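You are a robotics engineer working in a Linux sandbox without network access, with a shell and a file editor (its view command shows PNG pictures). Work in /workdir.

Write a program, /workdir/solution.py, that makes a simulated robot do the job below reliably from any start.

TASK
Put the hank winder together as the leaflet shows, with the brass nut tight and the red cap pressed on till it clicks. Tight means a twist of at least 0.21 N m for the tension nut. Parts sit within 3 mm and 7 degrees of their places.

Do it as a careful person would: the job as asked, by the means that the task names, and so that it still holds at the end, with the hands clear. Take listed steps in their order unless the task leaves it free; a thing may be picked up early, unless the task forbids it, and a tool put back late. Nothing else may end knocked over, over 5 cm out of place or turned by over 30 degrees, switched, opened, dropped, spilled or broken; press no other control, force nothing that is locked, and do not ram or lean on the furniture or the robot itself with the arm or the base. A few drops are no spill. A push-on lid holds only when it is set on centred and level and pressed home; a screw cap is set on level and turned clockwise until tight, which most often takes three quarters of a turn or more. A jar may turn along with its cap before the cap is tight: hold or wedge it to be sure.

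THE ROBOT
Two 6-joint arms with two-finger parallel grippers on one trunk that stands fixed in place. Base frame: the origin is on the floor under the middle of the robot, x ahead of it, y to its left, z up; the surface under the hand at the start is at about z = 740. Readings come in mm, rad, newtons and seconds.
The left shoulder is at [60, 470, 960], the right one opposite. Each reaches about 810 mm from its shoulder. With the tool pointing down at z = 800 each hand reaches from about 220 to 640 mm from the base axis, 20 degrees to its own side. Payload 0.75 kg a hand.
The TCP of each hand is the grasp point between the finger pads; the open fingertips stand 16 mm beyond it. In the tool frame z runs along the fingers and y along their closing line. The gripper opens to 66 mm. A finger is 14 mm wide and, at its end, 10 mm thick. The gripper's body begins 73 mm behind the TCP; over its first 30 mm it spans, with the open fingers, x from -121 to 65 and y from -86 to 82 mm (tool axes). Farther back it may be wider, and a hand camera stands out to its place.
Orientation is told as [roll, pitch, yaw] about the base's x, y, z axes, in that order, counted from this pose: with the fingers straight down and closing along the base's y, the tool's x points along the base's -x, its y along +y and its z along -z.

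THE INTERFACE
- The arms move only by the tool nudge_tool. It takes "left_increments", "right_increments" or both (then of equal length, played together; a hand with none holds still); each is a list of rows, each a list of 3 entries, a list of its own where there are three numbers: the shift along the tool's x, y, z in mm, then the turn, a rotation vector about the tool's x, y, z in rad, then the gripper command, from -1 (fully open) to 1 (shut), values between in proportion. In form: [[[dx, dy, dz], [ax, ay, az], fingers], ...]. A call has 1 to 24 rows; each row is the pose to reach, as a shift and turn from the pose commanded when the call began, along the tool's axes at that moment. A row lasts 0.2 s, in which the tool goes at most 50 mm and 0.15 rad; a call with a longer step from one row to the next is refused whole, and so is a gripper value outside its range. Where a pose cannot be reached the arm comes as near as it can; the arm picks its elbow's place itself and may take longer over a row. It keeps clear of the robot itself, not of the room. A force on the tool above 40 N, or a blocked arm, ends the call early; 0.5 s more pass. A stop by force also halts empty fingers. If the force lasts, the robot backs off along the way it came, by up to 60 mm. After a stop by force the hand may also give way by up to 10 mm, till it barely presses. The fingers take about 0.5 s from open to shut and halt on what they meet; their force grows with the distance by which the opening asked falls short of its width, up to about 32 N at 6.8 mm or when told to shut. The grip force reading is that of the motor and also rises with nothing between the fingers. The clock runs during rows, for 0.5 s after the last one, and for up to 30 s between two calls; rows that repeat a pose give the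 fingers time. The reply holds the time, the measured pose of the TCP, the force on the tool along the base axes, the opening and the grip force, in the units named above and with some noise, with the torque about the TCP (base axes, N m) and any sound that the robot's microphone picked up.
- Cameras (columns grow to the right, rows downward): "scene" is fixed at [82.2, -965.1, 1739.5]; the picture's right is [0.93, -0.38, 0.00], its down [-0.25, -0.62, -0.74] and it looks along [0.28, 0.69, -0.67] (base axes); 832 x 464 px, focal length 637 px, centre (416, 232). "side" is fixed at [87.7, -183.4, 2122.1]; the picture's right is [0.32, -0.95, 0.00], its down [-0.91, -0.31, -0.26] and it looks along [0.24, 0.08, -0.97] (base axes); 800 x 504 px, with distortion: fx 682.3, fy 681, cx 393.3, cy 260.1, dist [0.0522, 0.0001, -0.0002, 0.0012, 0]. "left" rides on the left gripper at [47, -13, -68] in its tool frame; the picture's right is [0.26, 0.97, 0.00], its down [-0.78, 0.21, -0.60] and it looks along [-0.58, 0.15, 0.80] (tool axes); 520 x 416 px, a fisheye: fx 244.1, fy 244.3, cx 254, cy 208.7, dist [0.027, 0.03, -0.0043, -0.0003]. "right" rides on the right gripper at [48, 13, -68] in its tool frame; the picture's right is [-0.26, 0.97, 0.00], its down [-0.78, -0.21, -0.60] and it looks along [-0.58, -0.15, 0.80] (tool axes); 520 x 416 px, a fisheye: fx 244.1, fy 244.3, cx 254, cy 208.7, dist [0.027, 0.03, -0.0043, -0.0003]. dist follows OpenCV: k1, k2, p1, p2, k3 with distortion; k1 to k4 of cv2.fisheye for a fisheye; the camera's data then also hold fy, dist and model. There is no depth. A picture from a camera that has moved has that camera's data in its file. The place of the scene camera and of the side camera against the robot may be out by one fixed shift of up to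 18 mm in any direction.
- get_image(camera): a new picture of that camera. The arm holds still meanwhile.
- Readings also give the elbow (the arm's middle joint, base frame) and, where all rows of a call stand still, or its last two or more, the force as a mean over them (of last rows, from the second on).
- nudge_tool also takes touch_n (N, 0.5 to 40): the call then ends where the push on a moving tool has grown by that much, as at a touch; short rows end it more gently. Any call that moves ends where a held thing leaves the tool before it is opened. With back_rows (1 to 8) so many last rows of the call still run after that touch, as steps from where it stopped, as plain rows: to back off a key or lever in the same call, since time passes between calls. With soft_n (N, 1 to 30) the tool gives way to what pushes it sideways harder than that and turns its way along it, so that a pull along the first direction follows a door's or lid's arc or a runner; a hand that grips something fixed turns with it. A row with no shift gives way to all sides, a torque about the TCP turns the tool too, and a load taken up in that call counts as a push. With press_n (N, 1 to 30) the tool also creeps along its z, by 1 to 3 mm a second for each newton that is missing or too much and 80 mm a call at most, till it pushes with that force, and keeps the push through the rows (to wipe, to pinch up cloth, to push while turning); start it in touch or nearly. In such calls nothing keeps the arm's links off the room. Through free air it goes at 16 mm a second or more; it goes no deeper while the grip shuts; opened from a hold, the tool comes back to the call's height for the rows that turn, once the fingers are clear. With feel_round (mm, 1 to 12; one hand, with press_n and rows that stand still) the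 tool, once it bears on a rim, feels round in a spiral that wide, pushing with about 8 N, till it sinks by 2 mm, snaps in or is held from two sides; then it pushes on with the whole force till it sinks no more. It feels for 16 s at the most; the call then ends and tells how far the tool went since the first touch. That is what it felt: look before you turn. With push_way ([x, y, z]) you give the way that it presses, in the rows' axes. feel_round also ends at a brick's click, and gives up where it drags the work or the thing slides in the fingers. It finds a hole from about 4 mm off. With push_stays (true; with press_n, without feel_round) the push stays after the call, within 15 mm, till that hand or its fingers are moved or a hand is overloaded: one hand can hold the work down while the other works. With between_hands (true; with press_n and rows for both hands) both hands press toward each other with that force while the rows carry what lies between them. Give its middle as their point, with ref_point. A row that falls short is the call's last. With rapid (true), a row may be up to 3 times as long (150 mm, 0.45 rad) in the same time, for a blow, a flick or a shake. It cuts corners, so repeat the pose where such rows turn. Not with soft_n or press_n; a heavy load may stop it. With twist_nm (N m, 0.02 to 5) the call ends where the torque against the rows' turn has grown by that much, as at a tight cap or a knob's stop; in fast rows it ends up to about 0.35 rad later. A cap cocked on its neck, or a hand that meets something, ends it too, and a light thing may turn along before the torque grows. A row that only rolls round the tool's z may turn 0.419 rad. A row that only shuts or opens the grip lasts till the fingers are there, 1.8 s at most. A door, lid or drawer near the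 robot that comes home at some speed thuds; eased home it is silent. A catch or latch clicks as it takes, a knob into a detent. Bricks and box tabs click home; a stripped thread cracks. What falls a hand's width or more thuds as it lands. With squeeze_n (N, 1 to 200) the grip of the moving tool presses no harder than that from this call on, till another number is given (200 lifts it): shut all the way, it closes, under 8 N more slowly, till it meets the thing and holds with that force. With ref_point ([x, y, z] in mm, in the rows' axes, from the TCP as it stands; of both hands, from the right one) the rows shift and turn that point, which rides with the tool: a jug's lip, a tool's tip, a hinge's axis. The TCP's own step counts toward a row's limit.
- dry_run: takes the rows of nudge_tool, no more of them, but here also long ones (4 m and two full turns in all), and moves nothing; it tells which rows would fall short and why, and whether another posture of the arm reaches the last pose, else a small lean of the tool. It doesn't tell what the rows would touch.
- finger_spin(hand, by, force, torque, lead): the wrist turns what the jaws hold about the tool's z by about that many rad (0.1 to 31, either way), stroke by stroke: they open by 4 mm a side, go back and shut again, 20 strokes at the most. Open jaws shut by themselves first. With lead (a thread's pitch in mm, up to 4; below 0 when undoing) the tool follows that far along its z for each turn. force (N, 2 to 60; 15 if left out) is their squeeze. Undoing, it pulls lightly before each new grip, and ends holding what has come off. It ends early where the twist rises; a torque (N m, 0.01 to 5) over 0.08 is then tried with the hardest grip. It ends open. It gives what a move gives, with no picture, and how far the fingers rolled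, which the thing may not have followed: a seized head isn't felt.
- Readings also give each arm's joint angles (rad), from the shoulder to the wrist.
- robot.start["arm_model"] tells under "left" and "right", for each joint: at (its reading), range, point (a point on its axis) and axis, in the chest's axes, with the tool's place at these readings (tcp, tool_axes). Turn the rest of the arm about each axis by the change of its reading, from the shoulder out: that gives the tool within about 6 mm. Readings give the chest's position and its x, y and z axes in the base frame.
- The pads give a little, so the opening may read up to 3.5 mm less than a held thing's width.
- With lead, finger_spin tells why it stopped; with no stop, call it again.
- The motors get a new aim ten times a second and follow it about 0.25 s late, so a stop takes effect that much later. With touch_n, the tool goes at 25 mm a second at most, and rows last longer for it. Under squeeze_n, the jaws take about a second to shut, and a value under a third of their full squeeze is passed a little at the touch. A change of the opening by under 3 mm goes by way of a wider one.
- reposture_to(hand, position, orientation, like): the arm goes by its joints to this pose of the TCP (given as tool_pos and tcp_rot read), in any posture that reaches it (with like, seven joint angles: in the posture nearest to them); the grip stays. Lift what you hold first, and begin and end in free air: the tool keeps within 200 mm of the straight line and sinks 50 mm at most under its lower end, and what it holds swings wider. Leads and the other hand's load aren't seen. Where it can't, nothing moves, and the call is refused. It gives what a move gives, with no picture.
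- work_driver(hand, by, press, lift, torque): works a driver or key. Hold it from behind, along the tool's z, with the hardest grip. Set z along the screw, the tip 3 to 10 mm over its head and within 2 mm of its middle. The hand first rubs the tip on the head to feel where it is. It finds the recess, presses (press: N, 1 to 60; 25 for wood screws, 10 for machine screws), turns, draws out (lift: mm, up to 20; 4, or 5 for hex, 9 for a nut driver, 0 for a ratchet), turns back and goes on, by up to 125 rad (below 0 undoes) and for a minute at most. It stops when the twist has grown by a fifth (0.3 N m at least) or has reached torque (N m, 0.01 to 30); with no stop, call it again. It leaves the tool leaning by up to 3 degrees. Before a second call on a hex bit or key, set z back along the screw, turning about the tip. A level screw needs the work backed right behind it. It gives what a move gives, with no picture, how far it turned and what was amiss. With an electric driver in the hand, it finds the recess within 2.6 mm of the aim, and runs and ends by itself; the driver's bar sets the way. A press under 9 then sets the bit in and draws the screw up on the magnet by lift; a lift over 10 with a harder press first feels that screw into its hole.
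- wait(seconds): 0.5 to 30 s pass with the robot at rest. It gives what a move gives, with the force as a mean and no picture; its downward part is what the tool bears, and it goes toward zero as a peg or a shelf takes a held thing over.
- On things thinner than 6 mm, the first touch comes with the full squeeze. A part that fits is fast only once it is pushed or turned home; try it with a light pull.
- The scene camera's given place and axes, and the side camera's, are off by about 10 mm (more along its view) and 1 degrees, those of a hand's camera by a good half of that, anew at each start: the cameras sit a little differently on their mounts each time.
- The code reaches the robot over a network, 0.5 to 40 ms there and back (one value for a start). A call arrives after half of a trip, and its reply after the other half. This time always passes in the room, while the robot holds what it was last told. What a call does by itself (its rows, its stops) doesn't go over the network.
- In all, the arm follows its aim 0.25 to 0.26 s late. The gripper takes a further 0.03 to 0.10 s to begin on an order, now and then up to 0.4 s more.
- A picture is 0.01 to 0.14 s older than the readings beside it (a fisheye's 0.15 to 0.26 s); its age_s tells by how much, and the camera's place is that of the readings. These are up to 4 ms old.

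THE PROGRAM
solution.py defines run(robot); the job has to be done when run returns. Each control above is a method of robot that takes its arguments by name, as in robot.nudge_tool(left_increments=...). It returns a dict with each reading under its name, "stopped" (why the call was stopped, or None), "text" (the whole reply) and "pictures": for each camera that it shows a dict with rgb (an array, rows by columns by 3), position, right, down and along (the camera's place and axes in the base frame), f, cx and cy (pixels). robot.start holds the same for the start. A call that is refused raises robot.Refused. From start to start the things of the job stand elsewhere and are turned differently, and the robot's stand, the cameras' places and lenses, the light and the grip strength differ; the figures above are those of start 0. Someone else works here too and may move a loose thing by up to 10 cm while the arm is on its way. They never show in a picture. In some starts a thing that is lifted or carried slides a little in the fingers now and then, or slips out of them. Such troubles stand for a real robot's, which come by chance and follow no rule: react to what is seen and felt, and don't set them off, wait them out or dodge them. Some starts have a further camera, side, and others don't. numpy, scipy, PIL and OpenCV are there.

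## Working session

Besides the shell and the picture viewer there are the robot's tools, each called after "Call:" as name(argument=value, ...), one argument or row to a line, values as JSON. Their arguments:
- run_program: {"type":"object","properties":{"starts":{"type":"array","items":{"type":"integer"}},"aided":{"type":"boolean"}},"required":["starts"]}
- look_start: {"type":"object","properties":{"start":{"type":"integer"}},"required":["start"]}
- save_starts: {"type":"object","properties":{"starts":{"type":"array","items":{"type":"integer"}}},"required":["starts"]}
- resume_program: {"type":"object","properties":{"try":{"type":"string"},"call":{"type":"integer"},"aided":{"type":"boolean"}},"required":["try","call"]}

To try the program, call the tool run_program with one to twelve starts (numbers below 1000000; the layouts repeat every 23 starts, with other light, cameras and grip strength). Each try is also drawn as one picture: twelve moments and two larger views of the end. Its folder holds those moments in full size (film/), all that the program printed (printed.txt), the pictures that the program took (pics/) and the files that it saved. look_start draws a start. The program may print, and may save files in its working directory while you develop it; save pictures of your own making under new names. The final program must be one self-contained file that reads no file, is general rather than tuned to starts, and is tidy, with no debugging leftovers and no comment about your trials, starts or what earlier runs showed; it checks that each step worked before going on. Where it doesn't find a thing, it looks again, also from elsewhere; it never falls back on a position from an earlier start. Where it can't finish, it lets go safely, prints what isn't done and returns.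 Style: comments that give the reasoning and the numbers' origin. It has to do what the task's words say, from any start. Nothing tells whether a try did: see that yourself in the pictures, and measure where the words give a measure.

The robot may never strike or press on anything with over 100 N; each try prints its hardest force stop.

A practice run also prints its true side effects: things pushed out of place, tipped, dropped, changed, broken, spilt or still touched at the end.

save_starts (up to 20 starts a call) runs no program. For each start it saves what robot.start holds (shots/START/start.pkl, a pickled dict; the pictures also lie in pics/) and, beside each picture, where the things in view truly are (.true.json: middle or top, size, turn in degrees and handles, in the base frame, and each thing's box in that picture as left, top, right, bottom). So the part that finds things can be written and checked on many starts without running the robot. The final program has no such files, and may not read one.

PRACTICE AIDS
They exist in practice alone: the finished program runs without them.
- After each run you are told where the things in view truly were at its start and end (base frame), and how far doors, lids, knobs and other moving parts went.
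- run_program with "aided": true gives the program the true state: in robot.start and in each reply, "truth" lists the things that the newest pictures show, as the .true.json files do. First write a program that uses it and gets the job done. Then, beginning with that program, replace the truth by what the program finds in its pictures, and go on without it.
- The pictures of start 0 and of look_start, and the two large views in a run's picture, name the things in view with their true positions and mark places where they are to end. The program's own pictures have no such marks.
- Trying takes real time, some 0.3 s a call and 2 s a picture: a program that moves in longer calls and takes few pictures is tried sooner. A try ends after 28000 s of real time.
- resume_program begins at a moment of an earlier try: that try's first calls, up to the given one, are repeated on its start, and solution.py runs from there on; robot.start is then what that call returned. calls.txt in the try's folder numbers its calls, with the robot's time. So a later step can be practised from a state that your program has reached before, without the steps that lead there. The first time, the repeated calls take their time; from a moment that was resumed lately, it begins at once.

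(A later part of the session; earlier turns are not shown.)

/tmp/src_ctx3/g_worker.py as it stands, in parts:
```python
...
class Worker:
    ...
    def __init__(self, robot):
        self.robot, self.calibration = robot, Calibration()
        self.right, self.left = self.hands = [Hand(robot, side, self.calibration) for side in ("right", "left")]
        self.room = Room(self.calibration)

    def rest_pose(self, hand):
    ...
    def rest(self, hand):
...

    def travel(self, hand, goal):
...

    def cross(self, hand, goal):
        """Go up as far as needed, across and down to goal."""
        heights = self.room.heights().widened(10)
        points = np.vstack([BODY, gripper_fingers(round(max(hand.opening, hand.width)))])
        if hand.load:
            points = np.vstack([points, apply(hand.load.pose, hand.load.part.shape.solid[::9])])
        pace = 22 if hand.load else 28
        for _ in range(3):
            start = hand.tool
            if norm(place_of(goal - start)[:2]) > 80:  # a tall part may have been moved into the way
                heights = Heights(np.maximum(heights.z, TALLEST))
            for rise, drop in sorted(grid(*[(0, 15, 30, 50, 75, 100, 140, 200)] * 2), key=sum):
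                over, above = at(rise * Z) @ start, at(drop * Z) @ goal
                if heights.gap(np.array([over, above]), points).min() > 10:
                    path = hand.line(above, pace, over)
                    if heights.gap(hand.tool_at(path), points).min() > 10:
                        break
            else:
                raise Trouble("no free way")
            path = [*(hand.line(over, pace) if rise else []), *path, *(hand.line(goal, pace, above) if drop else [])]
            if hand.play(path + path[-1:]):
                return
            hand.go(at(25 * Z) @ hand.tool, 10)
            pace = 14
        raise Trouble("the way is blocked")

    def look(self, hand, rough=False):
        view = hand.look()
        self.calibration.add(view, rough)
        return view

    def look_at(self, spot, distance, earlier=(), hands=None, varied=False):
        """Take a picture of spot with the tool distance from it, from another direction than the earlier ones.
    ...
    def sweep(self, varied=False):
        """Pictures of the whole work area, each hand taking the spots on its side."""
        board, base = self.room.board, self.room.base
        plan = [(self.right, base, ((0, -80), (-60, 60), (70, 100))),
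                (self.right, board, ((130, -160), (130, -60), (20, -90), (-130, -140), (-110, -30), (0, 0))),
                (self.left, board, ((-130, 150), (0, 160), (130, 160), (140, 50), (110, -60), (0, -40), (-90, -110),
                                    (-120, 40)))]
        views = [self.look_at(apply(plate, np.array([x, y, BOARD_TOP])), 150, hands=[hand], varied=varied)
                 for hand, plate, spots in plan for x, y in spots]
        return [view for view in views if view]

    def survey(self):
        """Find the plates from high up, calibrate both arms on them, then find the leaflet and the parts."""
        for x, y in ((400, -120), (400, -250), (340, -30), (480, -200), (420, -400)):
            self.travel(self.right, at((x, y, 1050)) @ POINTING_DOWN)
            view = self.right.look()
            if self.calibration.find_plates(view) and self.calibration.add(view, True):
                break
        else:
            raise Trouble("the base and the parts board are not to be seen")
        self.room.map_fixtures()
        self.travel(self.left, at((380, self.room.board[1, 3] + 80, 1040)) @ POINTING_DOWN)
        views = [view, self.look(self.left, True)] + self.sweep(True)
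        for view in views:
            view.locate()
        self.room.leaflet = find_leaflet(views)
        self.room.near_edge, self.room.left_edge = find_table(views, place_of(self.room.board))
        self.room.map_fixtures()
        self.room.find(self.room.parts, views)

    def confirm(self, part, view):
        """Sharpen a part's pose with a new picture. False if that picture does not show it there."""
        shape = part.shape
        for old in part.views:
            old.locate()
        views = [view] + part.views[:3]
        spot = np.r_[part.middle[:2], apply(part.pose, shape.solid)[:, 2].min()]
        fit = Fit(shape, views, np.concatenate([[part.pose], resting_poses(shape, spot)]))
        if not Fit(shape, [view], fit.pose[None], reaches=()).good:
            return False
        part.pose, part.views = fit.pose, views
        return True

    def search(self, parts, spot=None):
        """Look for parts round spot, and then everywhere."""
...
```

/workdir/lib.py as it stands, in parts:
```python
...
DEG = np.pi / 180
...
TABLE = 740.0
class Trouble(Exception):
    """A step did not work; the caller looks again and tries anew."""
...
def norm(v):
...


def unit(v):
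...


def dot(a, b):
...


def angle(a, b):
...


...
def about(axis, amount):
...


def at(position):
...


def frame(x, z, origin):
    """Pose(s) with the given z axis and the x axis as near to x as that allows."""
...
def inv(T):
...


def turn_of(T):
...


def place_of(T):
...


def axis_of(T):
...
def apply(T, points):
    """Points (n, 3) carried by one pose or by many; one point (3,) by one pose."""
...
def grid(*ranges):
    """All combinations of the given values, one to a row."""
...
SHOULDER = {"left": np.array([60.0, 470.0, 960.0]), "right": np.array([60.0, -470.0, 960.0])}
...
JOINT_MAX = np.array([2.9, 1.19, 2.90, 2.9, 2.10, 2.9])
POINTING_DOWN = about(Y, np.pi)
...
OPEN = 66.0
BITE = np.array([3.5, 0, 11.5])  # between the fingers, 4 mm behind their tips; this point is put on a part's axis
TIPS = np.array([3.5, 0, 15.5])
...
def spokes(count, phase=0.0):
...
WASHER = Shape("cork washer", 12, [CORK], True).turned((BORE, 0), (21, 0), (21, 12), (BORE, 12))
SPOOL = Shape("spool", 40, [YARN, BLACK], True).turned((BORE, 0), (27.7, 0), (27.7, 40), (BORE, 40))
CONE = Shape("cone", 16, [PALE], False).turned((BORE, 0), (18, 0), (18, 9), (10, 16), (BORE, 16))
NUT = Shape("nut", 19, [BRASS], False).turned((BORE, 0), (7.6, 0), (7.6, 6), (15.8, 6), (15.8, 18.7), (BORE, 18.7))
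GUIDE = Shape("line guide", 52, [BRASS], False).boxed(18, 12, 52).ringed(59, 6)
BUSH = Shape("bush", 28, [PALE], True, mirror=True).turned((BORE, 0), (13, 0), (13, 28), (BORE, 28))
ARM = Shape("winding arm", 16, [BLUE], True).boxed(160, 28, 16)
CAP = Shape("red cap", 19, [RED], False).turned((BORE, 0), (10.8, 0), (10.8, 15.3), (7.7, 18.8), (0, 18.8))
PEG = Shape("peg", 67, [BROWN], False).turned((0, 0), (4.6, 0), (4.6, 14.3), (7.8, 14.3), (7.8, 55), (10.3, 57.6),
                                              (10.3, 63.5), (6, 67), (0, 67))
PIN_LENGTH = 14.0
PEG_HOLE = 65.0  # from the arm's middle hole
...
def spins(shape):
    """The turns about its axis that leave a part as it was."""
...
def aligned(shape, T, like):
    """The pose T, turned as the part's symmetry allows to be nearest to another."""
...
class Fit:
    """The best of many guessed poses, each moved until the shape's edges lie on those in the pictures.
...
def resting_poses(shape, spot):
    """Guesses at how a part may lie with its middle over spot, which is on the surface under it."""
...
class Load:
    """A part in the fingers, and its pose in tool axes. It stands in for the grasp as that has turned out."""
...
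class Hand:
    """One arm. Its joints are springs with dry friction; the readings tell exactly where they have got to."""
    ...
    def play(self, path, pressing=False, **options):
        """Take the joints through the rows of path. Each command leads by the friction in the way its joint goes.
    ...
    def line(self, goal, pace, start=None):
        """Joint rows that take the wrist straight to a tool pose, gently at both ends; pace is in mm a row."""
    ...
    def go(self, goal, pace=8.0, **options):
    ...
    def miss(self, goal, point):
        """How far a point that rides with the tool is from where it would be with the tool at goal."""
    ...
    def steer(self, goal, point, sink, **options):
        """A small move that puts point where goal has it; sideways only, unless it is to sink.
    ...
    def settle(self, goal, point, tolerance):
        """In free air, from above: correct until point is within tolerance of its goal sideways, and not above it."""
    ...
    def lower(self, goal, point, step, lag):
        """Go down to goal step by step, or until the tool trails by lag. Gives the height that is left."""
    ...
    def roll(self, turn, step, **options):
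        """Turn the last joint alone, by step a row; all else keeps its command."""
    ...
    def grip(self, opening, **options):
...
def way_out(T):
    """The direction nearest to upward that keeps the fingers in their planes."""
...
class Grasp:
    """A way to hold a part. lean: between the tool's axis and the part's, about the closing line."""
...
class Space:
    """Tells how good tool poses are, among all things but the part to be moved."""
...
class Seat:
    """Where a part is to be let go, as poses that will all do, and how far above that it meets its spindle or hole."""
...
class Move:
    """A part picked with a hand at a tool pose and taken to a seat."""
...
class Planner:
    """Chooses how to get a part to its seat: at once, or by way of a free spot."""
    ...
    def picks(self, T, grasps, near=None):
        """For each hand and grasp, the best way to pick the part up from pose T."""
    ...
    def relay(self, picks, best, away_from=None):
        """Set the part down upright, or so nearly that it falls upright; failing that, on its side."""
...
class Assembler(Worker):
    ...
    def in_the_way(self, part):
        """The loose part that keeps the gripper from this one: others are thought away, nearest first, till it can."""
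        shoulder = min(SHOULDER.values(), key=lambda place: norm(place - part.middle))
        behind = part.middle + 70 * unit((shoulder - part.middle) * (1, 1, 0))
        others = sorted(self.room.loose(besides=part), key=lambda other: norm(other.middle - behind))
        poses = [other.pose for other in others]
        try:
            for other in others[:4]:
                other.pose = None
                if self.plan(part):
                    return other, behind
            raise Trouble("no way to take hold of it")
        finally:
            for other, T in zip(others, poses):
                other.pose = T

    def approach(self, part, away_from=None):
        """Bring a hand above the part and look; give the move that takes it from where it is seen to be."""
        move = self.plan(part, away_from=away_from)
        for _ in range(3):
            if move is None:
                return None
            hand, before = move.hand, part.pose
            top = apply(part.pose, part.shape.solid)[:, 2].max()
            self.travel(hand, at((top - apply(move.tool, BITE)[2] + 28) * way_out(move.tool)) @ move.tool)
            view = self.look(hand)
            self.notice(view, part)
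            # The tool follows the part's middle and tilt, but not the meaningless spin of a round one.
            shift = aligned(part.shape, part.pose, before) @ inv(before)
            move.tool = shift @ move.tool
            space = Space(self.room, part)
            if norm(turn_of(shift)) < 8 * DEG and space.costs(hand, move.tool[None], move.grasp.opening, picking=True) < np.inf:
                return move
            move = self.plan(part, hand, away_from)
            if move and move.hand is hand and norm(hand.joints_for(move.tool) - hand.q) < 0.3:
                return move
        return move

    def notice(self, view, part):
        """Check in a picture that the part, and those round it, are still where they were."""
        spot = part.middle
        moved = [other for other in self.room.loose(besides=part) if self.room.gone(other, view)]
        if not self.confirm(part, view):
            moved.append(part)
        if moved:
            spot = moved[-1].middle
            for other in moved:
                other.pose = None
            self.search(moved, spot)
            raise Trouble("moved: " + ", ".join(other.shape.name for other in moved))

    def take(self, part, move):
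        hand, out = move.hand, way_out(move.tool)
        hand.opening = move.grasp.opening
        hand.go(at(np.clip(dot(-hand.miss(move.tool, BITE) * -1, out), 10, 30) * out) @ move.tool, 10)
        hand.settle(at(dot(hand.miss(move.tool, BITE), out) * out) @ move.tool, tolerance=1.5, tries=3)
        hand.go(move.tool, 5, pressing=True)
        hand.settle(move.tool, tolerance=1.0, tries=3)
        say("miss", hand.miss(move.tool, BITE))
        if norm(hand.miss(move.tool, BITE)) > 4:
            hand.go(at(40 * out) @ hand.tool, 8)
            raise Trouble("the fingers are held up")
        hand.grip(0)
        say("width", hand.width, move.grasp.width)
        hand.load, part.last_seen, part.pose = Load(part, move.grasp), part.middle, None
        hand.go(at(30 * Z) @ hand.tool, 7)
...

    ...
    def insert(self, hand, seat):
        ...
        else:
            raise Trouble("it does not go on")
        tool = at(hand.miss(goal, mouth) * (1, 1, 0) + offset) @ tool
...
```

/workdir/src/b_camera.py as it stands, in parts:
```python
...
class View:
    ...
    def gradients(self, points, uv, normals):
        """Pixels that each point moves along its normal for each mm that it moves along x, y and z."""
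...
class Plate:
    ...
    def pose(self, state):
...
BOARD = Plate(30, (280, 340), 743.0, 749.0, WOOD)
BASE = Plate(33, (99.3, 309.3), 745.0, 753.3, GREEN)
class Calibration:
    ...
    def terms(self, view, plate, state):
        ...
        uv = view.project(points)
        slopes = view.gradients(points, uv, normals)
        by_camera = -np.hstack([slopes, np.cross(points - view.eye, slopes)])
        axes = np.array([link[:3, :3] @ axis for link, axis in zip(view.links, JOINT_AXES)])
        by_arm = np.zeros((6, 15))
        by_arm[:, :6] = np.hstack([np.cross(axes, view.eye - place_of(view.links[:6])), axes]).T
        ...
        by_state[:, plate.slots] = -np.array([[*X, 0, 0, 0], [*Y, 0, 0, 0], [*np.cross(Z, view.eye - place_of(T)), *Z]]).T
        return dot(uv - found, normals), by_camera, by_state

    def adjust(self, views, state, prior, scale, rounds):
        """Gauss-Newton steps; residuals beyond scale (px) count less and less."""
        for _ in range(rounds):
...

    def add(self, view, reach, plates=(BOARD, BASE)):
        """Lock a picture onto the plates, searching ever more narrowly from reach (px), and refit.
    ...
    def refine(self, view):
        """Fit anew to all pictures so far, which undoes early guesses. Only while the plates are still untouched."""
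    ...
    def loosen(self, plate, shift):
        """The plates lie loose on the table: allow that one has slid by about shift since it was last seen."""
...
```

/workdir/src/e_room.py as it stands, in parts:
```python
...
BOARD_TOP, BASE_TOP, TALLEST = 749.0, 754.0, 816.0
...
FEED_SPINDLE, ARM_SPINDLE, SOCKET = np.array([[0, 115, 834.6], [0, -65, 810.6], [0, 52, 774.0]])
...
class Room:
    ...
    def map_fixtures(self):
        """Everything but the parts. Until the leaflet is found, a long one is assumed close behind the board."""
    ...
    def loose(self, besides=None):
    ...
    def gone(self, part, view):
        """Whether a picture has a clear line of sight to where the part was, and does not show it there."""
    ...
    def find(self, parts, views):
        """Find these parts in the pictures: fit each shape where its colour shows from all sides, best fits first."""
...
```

View /workdir/v/m.png

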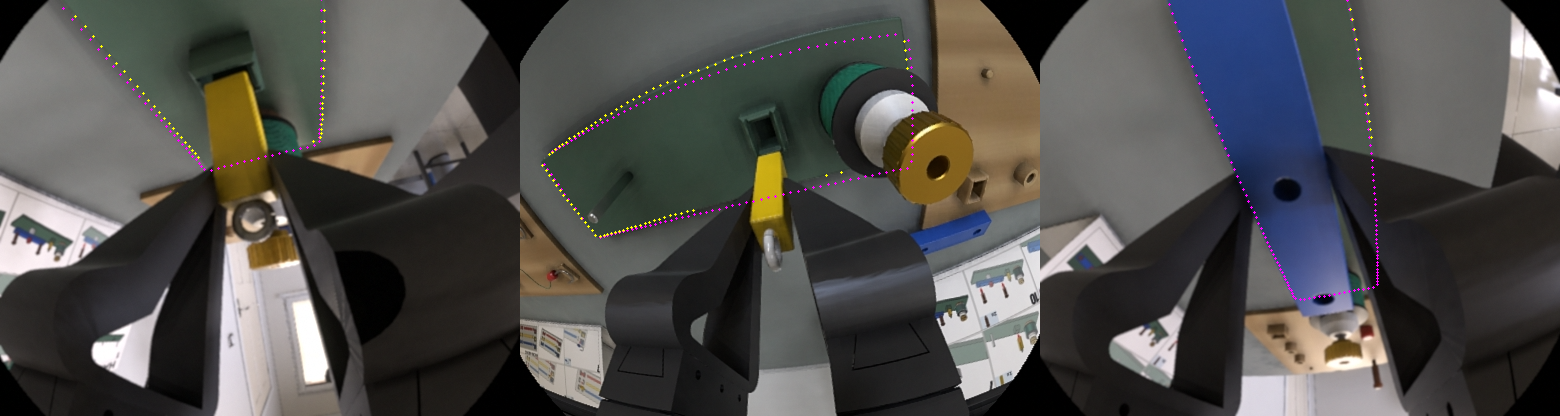

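```bash
cd /workdir; python - <<'E'
p='src/b_camera.py'; s=open(p).read()
s=s.replace('''        slopes = view.gradients(points, uv, normals)
        by_camera = -np.hstack([slopes, np.cross(points - view.eye, slopes)])
''','''        slopes = view.gradients(points, uv, normals)
        units = np.hypot(1, norm(slopes))  # px when far, mm when near: there the plates' rounded edges limit it
        by_camera = -np.hstack([slopes, np.cross(points - view.eye, slopes)]) / units[:, None]
''')
s=s.replace("return dot(uv - found, normals), by_camera, by_state","return dot(uv - found, normals) / units, by_camera, by_state")
s=s.replace("residuals beyond scale (px) count","residuals beyond scale count")
open(p,'w').write(s)

p='src/g_worker.py'; s=open(p).read()
s=s.replace('''        self.robot, self.calibration = robot, Calibration()
        self.right, self.left = self.hands = [Hand(robot, side, self.calibration) for side in ("right", "left")]
        self.room = Room(self.calibration)
''','''        self.calibration, self.sounds = Calibration(), []
        self.hands = [Hand(robot, side, self.calibration, self.sounds) for side in ("right", "left")]
        self.right, self.left = self.hands
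        self.room = Room(self.calibration)
        self.swept = []  # the pictures of the last sweep
''')
s=s.replace("pace = 22 if hand.load else 28","pace = 22 if hand.load else 26")
s=s.replace('''    def look(self, hand, rough=False):
        view = hand.look()
        self.calibration.add(view, rough)
        return view
''','''    def look(self, hand, calibrating=False):
        view = hand.look()
        self.calibration.add(view, 45 if calibrating else 16)
        if calibrating:
            self.calibration.refine(view)
        return view

    def find_plates(self):
        """Find the base and the board from high up."""
        for x, y in ((400, -120), (400, -250), (340, -30), (480, -200), (420, -400)):
            self.travel(self.right, at((x, y, 1050)) @ POINTING_DOWN)
            view = self.right.look()
            if self.calibration.find_plates(view):
                self.calibration.add(view, 45)
                if len(view.edges) == 2:
                    self.room.map_fixtures()
                    return view
        raise Trouble("the base and the parts board are not to be seen")

    def look_at_base(self, hand, slid):
        """A picture from just over the base, which may have slid by about so much since the last one."""
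        self.calibration.loosen(BASE, slid)
        view = self.look(hand)
        if BASE not in view.edges:
            self.calibration.loosen(BASE, 8)
            self.calibration.add(view, 45)
        self.room.map_fixtures()
        return view
''')
s=s.replace('''        views = [self.look_at(apply(plate, np.array([x, y, BOARD_TOP])), 150, hands=[hand], varied=varied)
                 for hand, plate, spots in plan for x, y in spots]
        return [view for view in views if view]
''','''        views = [self.look_at(apply(plate, np.array([x, y, BOARD_TOP])), 150, self.swept, [hand], varied)
                 for hand, plate, spots in plan for x, y in spots]
        self.swept = [view for view in views if view]
        return self.swept
''')
a=s.index("        for x, y in ((400, -120), (400, -250), (340, -30), (480, -200), (420, -400)):",s.index("def survey")); b=s.index("        self.travel(self.left, at((380")
s=s[:a]+'''        view = self.find_plates()
        self.calibration.refine(view)
'''+s[b:]
s=s.replace('''        self.room.find(self.room.parts, views)
''','''        self.room.find(self.room.parts, views)
        missing = [part for part in self.room.parts if part.pose is None]
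        if missing:
            self.search(missing)
''')
s=s.replace('''        fit = Fit(shape, views, np.concatenate([[part.pose], resting_poses(shape, spot)]))
        if not Fit(shape, [view], fit.pose[None], reaches=()).good:
            return False
''','''        fit = self.room.fit(shape, views, np.concatenate([[part.pose], resting_poses(shape, spot)]))
        if not Fit(shape, [view], fit.pose[None], (1.5, 1.2), (0.3, 0.3, 0.3, 0.01, 0.01, 0.01)).good:
            return False
''')
open(p,'w').write(s)
E
cat > src/h_task.py <<'E'
# ------------------------------------------------------------------------------------------------ taking and leaving

class Handler(Worker):
    """Picks loose parts up and sets them down."""

    def seat_of(self, part):
        """Each part rests on the one before it; the pegs go into the winding arm wherever that points."""
        shape, base, arm = part.shape, self.room.base, self.part(ARM)
        if shape is PEG:
            x = PEG_HOLE if part is self.part(PEG) else -PEG_HOLE
            T = arm.pose if arm.fitted else self.seat_of(arm).pose
            return Seat(T @ at((x, 0, ARM.height - PIN_LENGTH)) @ spins(PEG), PIN_LENGTH)
        tip, stack = next((tip, stack) for tip, stack in STACKS if shape in stack)
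        z = BASE_TOP + sum(below.height for below in stack[:stack.index(shape)])
        return Seat(base @ pose((shape is ARM) * 90 * DEG * Z, (tip[0], tip[1], z)) @ spins(shape), tip[2] - z)

    def part(self, shape):
        return next(part for part in self.room.parts if part.shape is shape)

    def planner(self, part):
        return Planner(self.room, self.hands, part, self.seat_of(part))

    def in_the_way(self, part):
        """The loose part that keeps the gripper from this one: others are thought away, nearest first, till it can."""
        shoulder = min(SHOULDER.values(), key=lambda place: norm(place - part.middle))
        behind = part.middle + 70 * unit((shoulder - part.middle) * (1, 1, 0))
        others = sorted(self.room.loose(besides=part), key=lambda other: norm(other.middle - behind))
        poses = [other.pose for other in others]
        try:
            for other in others[:4]:
                other.pose = None
                if self.planner(part).plan():
                    return other, behind
        finally:
            for other, T in zip(others, poses):
                other.pose = T
        spot, part.last_seen, part.pose = part.middle, part.middle, None
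        raise Trouble(f"no way to take hold of it at {spot.round()}")

    def above(self, part, tool, height):
        """The tool pose drawn back until the fingertips are height over the top of the part."""
        top = apply(part.pose, part.shape.solid)[:, 2].max()
        return at(max(top + height - apply(tool, TIPS)[2], height) * way_out(tool)) @ tool

    def approach(self, part, away_from=None):
        """Bring a hand above the part and look; give the move that takes it from where it is seen to be."""
        move = self.planner(part).plan(None, away_from)
        for _ in range(3):
            if move is None:
                break
            hand, before = move.hand, part.pose
            self.travel(hand, self.above(part, move.tool, 24))
            self.notice(self.look(hand), part)
            # The tool follows the part's middle and tilt, but not the meaningless spin of a round one.
            shift = aligned(part.shape, part.pose, before) @ inv(before)
            move.tool = shift @ move.tool
            cost = Space(self.room, part).costs(hand, move.tool[None], move.grasp.opening, picking=True)
            if norm(turn_of(shift)) < 8 * DEG and cost < np.inf:
                break
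            move = self.planner(part).plan(hand, away_from)
        return move

    def notice(self, view, part):
        """Check in a picture that the part, and those round it, are still where they were."""
        moved = [other for other in self.room.loose(besides=part) if self.room.gone(other, view)]
        if not self.confirm(part, view):
            moved.append(part)
        if moved:
            for other in moved:
                other.last_seen, other.pose = other.middle, None
            self.search(moved, moved[-1].last_seen)
            raise Trouble("not where it was: " + ", ".join(other.shape.name for other in moved))

    def straddle(self, part, move):
        """Bring the open fingers down on either side of the part."""
        hand, out = move.hand, way_out(move.tool)
        ready, close = self.above(part, move.tool, 8), at(5 * out) @ move.tool
        if norm(hand.miss(ready, BITE)[:2]) > 12 or angle(hand.tool[:3, 1], ready[:3, 1]) > 10 * DEG:
            self.travel(hand, self.above(part, move.tool, 24))
        hand.opening = move.grasp.opening
        hand.go(ready)
        hand.settle(ready, BITE, 1.5)
        hand.go(close, 6, pressing=True)
        if hand.miss(close, BITE)[2] < 5:
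            hand.steer(at(-2 * Z) @ close, BITE, True)
        if hand.lower(move.tool, BITE, 3, 3) > 3.5 or norm(hand.miss(move.tool, BITE)[:2]) > 4:
            hand.go(self.above(part, hand.tool, 24))
            raise Trouble("the fingers are held up")

    def take(self, part, move):
        hand, shape = move.hand, part.shape
        self.straddle(part, move)
        hand.grip(0, squeeze_n=200)
        self.calibration.loosen(BOARD, 0.7)
        # The opening reads about 1 mm less than the width held.
        if not move.grasp.width - 4 < hand.width < (2 * shape.radius if shape.round else move.grasp.width) + 2:
            width = hand.width
            hand.grip(min(max(move.grasp.opening, width + 10), OPEN))
            hand.go(self.above(part, hand.tool, 24))
            part.last_seen, part.pose = part.middle, None
            raise Trouble(f"the fingers closed to {width} mm, not to its {move.grasp.width} mm")
        hand.load, part.pose = Load(part, move.grasp, move.tool), None
        hand.go(at(30 * Z) @ hand.tool, 7)  # straight up, out of any cup or holder

    def measure(self, hand, view):
        """Where the part sits in the fingers. They centre it and line it up, but it may slide or tilt between them."""
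        load = hand.load
        for shifts, tilts in (((0, 4, -4), (0, 12, -12, 28, -28)), ((0, 7, -7, 14), range(-90, 91, 15))):
            guesses = np.array([at(BITE + (x, 0, z)) @ about(Y, tilt * DEG) @ at(-BITE) @ load.pose
                                for x, z, tilt in grid(shifts[:3], shifts, tilts)])
            fit = Fit(load.part.shape, [view], view.tool @ guesses, (4, 3, 2, 1.2, 0.8), (6, 0.5, 6, 0.015, 0.3, 0.015), view.tool)
            if fit.good and fit.quality > 0.38:
                break
        if fit.good:
            load.pose = aligned(load.part.shape, inv(view.tool) @ fit.pose, load.pose)
        return fit.good

    def hover(self, hand, seat):
        """Carry the load to above its seat and measure it there. Gives the pose in which it is to be let go."""
        load = hand.load
        for _ in range(4):
            tools = at(3 * Z) @ seat.poses @ load.tool
            costs = Space(self.room, load.part).costs(hand, tools, load.opening, seat.depth + 20, near=True)
            if costs.min() == np.inf:
                raise Trouble("as it lies in the fingers, it cannot be put there")
            before, choice = load.pose, costs.argmin()
            self.travel(hand, at((seat.depth + 20) * Z) @ tools[choice])
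            view = self.look_at_base(hand, 0.7) if seat.final else self.look(hand)
            seen = self.measure(hand, view)
            if seat.final:
                if BASE not in view.edges:
                    self.find_plates()
                    seen = False
                elif load.part.shape is PEG:
                    self.follow_arm([view])
                seat = self.seat_of(load.part)
            if seen and norm(turn_of(load.pose @ inv(before))) < 5 * DEG:
                break
        return seat.poses[choice]

    def follow_arm(self, views):
        """The fitted winding arm is free to turn on its spindle."""
        arm = self.part(ARM)
        guesses = self.seat_of(arm).pose @ about(Z, np.arange(-30, 31, 5) * DEG)
        fit = Fit(ARM, views, np.concatenate([[arm.pose], guesses]), (4, 3, 2, 1.2, 0.8), (0.3, 0.3, 0.1, 0.001, 0.001, 0.2))
        if fit.good:
            arm.pose = fit.pose

    def let_go(self, hand):
        """Open, and draw back until the part can be seen whole."""
        load, hand.load = hand.load, None
        load.part.pose, load.part.views = hand.tool @ load.pose, []
        hand.grip(load.opening)
        hand.go(self.above(load.part, hand.tool, 24), 9)
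        hand.grip(OPEN)

    def set_down(self, hand, seat):
        load = hand.load
        tool = self.hover(hand, seat) @ load.tool
        hand.go(at(8 * Z) @ tool)
        if hand.lower(at(-9 * Z) @ tool, BITE, 2.5, 2) > 9 + 7:
            hand.go(at(30 * Z) @ hand.tool)
            raise Trouble("something lies on the spot where it was to be set down")
        self.let_go(hand)
        self.notice(self.look(hand), load.part)

    def put_aside(self, hand):
        """After trouble: set down what the hand still holds, on a free spot or else where it came from."""
        avoid = None
        for last in (False, False, True):
            load = hand.load
            if not hand.holding:
                break
            try:
                move = Move() if last else self.planner(load.part).relay([Move(0, hand, load)], Move(), avoid)
                avoid = move.seat and place_of(move.seat.pose)
                self.set_down(hand, move.seat or Seat(load.origin[None]))
            except Trouble as trouble:
                print(f"Setting the {load.part.shape.name} aside: {trouble}.")
        if hand.holding:
            bottom = apply(hand.tool @ hand.load.pose, hand.load.part.shape.solid)[:, 2].min()
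            hand.lower(at((TABLE - bottom) * Z) @ hand.tool, BITE, 4, 3)
            self.let_go(hand)
        if hand.load:  # it has slipped out, somewhere near here
            hand.load.part.last_seen, hand.load = np.r_[place_of(hand.tool)[:2], BOARD_TOP], None
            hand.grip(OPEN)


# ------------------------------------------------------------------------------------------------ the job

# A part goes on if it is within about 1.5 mm. Where it does not, these offsets are tried, with a picture before each ring.
TAPS = [np.vstack([0 * X, radius * spokes(count, 0.3 * count)]) for radius, count in ((1.4, 6), (2.8, 9), (4.2, 13))]
STROKE = 2.7  # how far the wrist rolls to either side
NUT_TWIST = 0.21  # N m, as the task asks


class Assembler(Handler):
    def enter(self, hand, tool, depth, offsets):
        """Tap until the part sinks over its spindle or into its hole. Gives the tool pose that then has it seated."""
        mouth, probe = place_of(hand.load.pose), min(depth + 2, 9)
        for offset in offsets:
            entry = at(offset + depth * Z) @ tool
            if hand.miss(entry, mouth)[2] < 10:
                hand.go(at(15 * Z) @ entry)
            hand.settle(at(6 * Z) @ entry, mouth, 0.35)
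            # The heights are good to about 2 mm, and a chamfer takes up 1 mm more.
            if hand.lower(at(-probe * Z) @ entry, mouth, 2.5, 3.2) < probe - min(depth - 2.2, 6):
                return at(hand.miss(entry, mouth) * (1, 1, 0) + offset) @ tool
        return None

    def insert(self, hand):
        """Bring the load to its seat, and see that it is there and has not just slid or tilted in the fingers."""
        load, shape = hand.load, hand.load.part.shape
        for offsets in TAPS:
            seat = self.seat_of(load.part)
            target = self.hover(hand, seat)
            thread = NUT_THREAD if shape is NUT else 0
            tool = self.enter(hand, at(thread * Z) @ target @ load.tool, seat.depth - thread, offsets)
            if tool is not None:
                mouth = place_of(load.pose)
                if seat.depth > 25 and hand.lower(at(7 * Z) @ tool, mouth, 12, 7) < 7:
                    hand.steer(at(4 * Z) @ tool, mouth, True)
                hand.lower(tool, mouth, 3, 3.2)
                if shape is CAP:
                    self.press(hand, tool, mouth)
                self.measure(hand, self.look_at_base(hand, 1.5))
                error = inv(self.seat_of(load.part).pose) @ hand.tool @ load.pose
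                if norm(error[:2, 3]) < 4 and abs(error[2, 3] - thread) < 5 and abs(error[2, 2]) > np.cos(10 * DEG):
                    return
            hand.go(at(15 * Z) @ hand.tool, 5)
            self.calibration.loosen(BASE, 2)
        raise Trouble("it does not go on")

    @property
    def cap_holds(self):
        """It snaps as it goes home, and pops if it comes off again."""
        return [sound for sound in self.sounds if sound in ("snap", "click", "pop")][-1:] in (["snap"], ["click"])

    def press(self, hand, tool, point):
        """Push harder and harder until the cap is heard; that takes about 10 N, and 14 mm make up to 30 N."""
        for depth in np.arange(2, 15, 2):
            if self.cap_holds or not hand.steer(at(-depth * Z) @ tool, point, True, pressing=True):
                break
        hand.play([hand.q] * 2, pressing=True)

    def press_with_fingertips(self, cap):
        hand = self.right
        tools = self.seat_of(cap).poses @ at(CAP.height * Z) @ POINTING_DOWN @ at(-TIPS)
        tool = tools[Space(self.room, cap).costs(hand, tools, 0).argmin()]
        self.travel(hand, at(30 * Z) @ tool)
        hand.grip(0, squeeze_n=10)
        hand.settle(at(8 * Z) @ tool, TIPS, 1)
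        hand.lower(tool, TIPS, 3, 3)
        self.press(hand, tool, TIPS)
        hand.go(at(30 * Z) @ tool)
        hand.grip(OPEN)
        if not self.cap_holds:
            raise Trouble("it has not clicked")

    def screw_down(self, hand):
        """Turn the nut clockwise stroke by stroke; it runs freely for some six turns of 1.25 mm."""
        load, hand.load = hand.load, None
        seat = self.seat_of(load.part).pose
        load.part.pose, load.part.fitted = seat, True
        hand.grip(load.opening)
        # At this height the pads lie on the nut's rim all the way down.
        tool = frame(hand.tool[:3, 0], -Z, place_of(seat) + 21 * Z)
        hand.go(tool)
        idle, tight = [], False
        for _ in range(16):
            hand.roll(-STROKE - hand.q[5], 0.4)
            hand.settle(frame(hand.tool[:3, 0], -Z, place_of(tool)), 11 * Z, 0.7)
            hand.grip(0, squeeze_n=9)
            if abs(hand.width - load.width) > 4:
                break
            if hand.roll(2 * STROKE, 0.25, twist_nm=0.15):
                idle.append(self.twist(hand))
            else:
                tight = self.tighten(hand, np.clip(np.median(idle or [0.05]), 0, 0.1))
            hand.grip(load.opening)
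            if tight:
                break
        hand.grip(load.opening)
        hand.go(self.above(load.part, hand.tool, 24), 9)
        hand.grip(OPEN)
        return tight

    def twist(self, hand):
        """The clockwise twist that the hand gives, with the wrist's own friction in it."""
        return hand.reading[hand.side + "_torque"][2]

    def tighten(self, hand, friction):
        """Go on in small steps with the full grip. True once the twist is well over what is asked.

        One reading is off by up to 0.1 N m, so several are averaged. The pads slip at about 0.35 N m.
        """
        hand.grip(0, squeeze_n=200)
        twists = []
        while len(twists) < 30 and hand.q[5] < JOINT_MAX[5]:
            hand.roll(0.03, 0.03)
            twists.append(self.twist(hand) - friction)
            if len(twists) >= 4 and np.mean(twists[-4:]) > 1.45 * NUT_TWIST:
                return True
            if len(twists) >= 10 and np.mean(twists[-6:]) < 0.3 * NUT_TWIST:
                return False
        return len(twists) >= 10 and np.mean(twists[-10:]) > 1.15 * NUT_TWIST

    def seen_seated(self, part, views):
        """Whether the part is seen in its seat. Before it says no, it looks from two more sides."""
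        shape, views = part.shape, list(views)
        for more in (True, True, False):
            target = aligned(shape, self.seat_of(part).pose, part.pose)
            guesses = at(np.outer((0, 7, 14), Z)) @ target @ about(Z, np.array([0, 0.1, -0.1] if shape is ARM else [0]))[:, None]
            fit = Fit(shape, views, guesses.reshape(-1, 4, 4), (4, 3, 2, 1.2), (3, 3, 3, 0.1, 0.1, 0.2))
            error = inv(target) @ fit.pose
            # One picture tells the height to about 3 mm, two to 1.5 mm.
            if fit.good and norm(error[:2, 3]) < 3.5 and abs(error[2, 3]) < 4 and angle(axis_of(error), Z) < 9 * DEG:
                return True
            if more:
                views += filter(None, [self.look_at(apply(target, shape.middle), 90, views)])
        return False

    def fit_on(self, hand):
        part = hand.load.part
        self.insert(hand)
        if part.shape is NUT:
            tight = self.screw_down(hand)
        else:
            self.let_go(hand)
        part.pose, part.fitted = aligned(part.shape, self.seat_of(part).pose, part.pose), True
        view = self.look_at_base(hand, 2.5)
        if not self.seen_seated(part, [view]):
            part.last_seen, part.pose, part.fitted = part.middle, None, False
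            raise Trouble("it is not seen in its place")
        if part.shape is ARM:
            self.follow_arm([view])
        if part.shape is NUT:
            self.nut_tight = tight

    def install(self, part):
        """Find the part, take it, if need be by way of a free spot, and put it on; after trouble, begin again."""
        for _ in range(12):
            try:
                if part.pose is None:
                    self.search([part], part.last_seen)
                if part.pose is None:
                    raise Trouble("it is not to be found")
                moving, move = part, self.approach(part)
                if move is None:
                    moving, spot = self.in_the_way(part)
                    move = self.approach(moving, spot)
                if move is None:
                    raise Trouble(f"the {moving.shape.name} is in its way")
                self.take(moving, move)
                if not move.seat.final:
                    self.set_down(move.hand, move.seat)
                    continue
                self.fit_on(move.hand)
                return
            except Trouble as trouble:
                print(f"The {part.shape.name}: {trouble}.")
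                for hand in self.hands:
                    self.put_aside(hand)
        raise Trouble(f"the {part.shape.name} could not be put on")

    def straighten(self, arm):
        """Shut the fingers on the winding arm where it should be, between cap and peg; that turns it into line."""
        planner = self.planner(arm)
        moves = planner.picks(self.seat_of(arm).pose, [[Grasp(ARM, (x, 9, 28, 0, 0), lean * DEG) for lean in (0, 15, -15)]
                                                       for x in (40, -40)])
        if moves:
            move = moves[0]
            move.grasp.opening = OPEN
            self.travel(move.hand, at(75 * Z) @ move.tool)
            self.straddle(arm, move)
            move.hand.settle(move.tool, BITE, 0.3)
            move.hand.grip(0, squeeze_n=12)
            move.hand.grip(OPEN)
            move.hand.go(at(75 * Z) @ move.tool)

    def inspect(self):
        """Look at the whole winder from two sides and put right what has shifted. False if it has to look again."""
        arm, views = self.part(ARM), []
        self.calibration.loosen(BASE, 2)
        for _ in range(2):
            views += filter(None, [self.look_at(apply(self.room.base, np.array([0, -10, 800.0])), 130, views)])
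        self.room.map_fixtures()
        self.follow_arm(views)
        # The parts on top keep those under them in place.
        missing = [part for part in self.room.parts if part.shape in (NUT, GUIDE, CAP, PEG) and not self.seen_seated(part, views)]
        for part in missing:
            part.last_seen, part.pose, part.fitted = part.middle, None, False
        if missing:
            return False
        if not self.cap_holds:
            self.press_with_fingertips(self.part(CAP))
            return False
        # The pegs are 65 mm out, so 1.7 degrees put them 2 mm off their places.
        if angle(arm.pose[:3, 0], aligned(ARM, self.seat_of(arm).pose, arm.pose)[:3, 0]) > 1.7 * DEG:
            self.straighten(arm)
            return False
        return True

    def assemble(self):
        self.survey()
        for _ in range(4):
            for part in self.room.parts:
                if not part.fitted:
                    self.install(part)
                if part.shape is CAP and not self.cap_holds:
                    self.press_with_fingertips(part)
            if self.inspect():
                return
        raise Trouble("the last check of the winder keeps failing")


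def run(robot):
    job = Assembler(robot)
    try:
        job.assemble()
        print("The winder is put together.")
    except Trouble as trouble:
        missing = [part.shape.name for part in job.room.parts if not part.fitted]
        print(f"Not done: {trouble}. Not on the winder: {', '.join(missing) or 'nothing'}.")
    for hand in job.hands:
        job.rest(hand)
E
python - <<'E'
p='/workdir/src/e_room.py'; s=open(p).read()
s=s.replace('''PAPER = ''','''STACKS = (FEED_SPINDLE, (WASHER, SPOOL, CONE, NUT)), (SOCKET, (GUIDE,)), (ARM_SPINDLE, (BUSH, ARM, CAP))
NUT_THREAD = 7.2  # how far above its seat the nut rests on the thread before it is turned
PAPER = ''')
open(p,'w').write(s)
E
grep -n "orque\|twist" exp3.py | head; grep -h "T \[" runs/013_start10/*.txt | head -3; ./s.sh 013_start10 | tail -30 | head -22
```

```text
11:            a0=h.q[5]; ok=h.roll(2.7,.25,twist_nm=.15); turned+=h.q[5]-a0; o=h.reading
12:            say('turn %.2f'%h.q[5],place_of(h.tool),o['right_ft_force'],np.array(o['right_torque'])*100,tr(o,'nut','base'))
17:            say('step %.3f'%h.q[5],h.width,np.array(o['right_torque'])*100,[x[1:3] for x in tr(o,'nut','base')])
250 602 step -1.003 30.9 [17 -37 27] [([410.0, -200.0, 831.0], 94.0), ([410.0, -315.0, 787.0], -90.0)]
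251 603 step -0.969 30.6 [23 -7 22] [([410.0, -200.0, 831.0], 94.0), ([410.0, -315.0, 787.0], -90.0)]
252 604 step -0.952 30.6 [7 -29 28] [([410.0, -200.0, 831.0], 94.0), ([410.0, -315.0, 787.0], -90.0)]
253 605 step -0.924 30.5 [11 -26 27] [([410.0, -200.0, 831.0], 94.0), ([410.0, -315.0, 787.0], -90.0)]
254 606 step -0.898 30.5 [13 -24 24] [([410.0, -200.0, 831.0], 94.0), ([410.0, -315.0, 787.0], -90.0)]
255 607 step -0.870 30.4 [-15 9 22] [([410.0, -200.0, 831.0], 93.0), ([410.0, -315.0, 787.0], -90.0)]
256 609 step -0.852 30.5 [-14 2 23] [([410.0, -200.0, 831.0], 93.0), ([410.0, -315.0, 787.0], -90.0)]
257 610 step -0.819 30.2 [-4 -21 17] [([410.0, -200.0, 831.0], 93.0), ([410.0, -315.0, 787.0], -90.0)]
258 611 step -0.804 30.2 [-2 -4 25] [([410.0, -200.0, 831.0], 93.0), ([410.0, -315.0, 787.0], -90.0)]
259 612 step -0.782 29.7 [0 -3 36] [([410.0, -200.0, 831.0], 93.0), ([410.0, -315.0, 787.0], -90.0)]
260 613 step -0.763 29.7 [4 -18 34] [([410.0, -200.0, 831.0], 93.0), ([410.0, -315.0, 787.0], -90.0)]
261 614 step -0.729 29.7 [-17 55 25] [([410.0, -200.0, 831.0], 92.0), ([410.0, -315.0, 787.0], -90.0)]
262 616 step -0.713 29.7 [-23 19 38] [([410.0, -200.0, 831.0], 91.0), ([410.0, -315.0, 787.0], -90.0)]
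263 617 step -0.688 29.7 [-24 21 38] [([410.0, -200.0, 831.0], 91.0), ([410.0, -315.0, 787.0], -90.0)]
264 618 step -0.665 29.7 [-35 38 38] [([410.0, -200.0, 831.0], 90.0), ([410.0, -315.0, 787.0], -90.0)]
265 619 step -0.634 29.7 [21 -24 39] [([410.0, -200.0, 831.0], 90.0), ([410.0, -315.0, 787.0], -90.0)]
266 620 step -0.612 29.7 [24 -17 36] [([410.0, -200.0, 831.0], 89.0), ([410.0, -315.0, 787.0], -90.0)]
267 621 step -0.586 30.3 [18 19 37] [([410.0, -200.0, 831.0], 88.0), ([410.0, -315.0, 787.0], -90.0)]
268 622 step -0.564 30.3 [20 12 41] [([410.0, -200.0, 831.0], 87.0), ([410.0, -315.0, 787.0], -90.0)]
269 624 step -0.540 30.3 [32 6 44] [([410.0, -200.0, 831.0], 86.0), ([410.0, -315.0, 787.0], -90.0)]
270 625 step -0.512 30.3 [17 17 44] [([410.0, -200.0, 831.0], 86.0), ([410.0, -315.0, 787.0], -90.0)]
271 626 step -0.485 29.9 [7 31 41] [([410.0, -200.0, 831.0], 86.0), ([410.0, -315.0, 787.0], -90.0)]
```

```bash
cd /workdir && ls && wc -l src/* && cat build.py
```

```text
__pycache__
build.py
calv.py
colstat.py
crop.py
dbg.py
dev.py
exp1.py
exp2.py
exp3.py
exp4.py
exp_common.py
fr.py
ident1.py
ident2.py
ident3.py
kin.py
lib.py
mont.py
off.py
pics
resume.py
runs
s.sh
shots
solution.py
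src
start0
t.py
t2.py
t3.py
t4.py
t5.py
t6.py
t7.py
t8.py
t9.py
tab.py
v
vis.py
   175 src/a_geometry.py
   302 src/b_camera.py
   287 src/c_parts.py
   192 src/d_hand.py
   259 src/e_room.py
   199 src/f_plan.py
   162 src/g_worker.py
   433 src/h_task.py
  2009 total
import sys,glob
# build.py [extra.py]: concatenates src/*.py (+ an experiment that overrides run) into solution.py; lib.py is the plain one
parts=[open(f).read().strip('\n') for f in sorted(glob.glob('/workdir/src/*.py'))]
core='\n\n\n'.join(parts)+'\n'
open('/workdir/lib.py','w').write(core)
open('/workdir/solution.py','w').write(core+''.join('\n\n'+open(f).read() for f in sys.argv[1:]))
```

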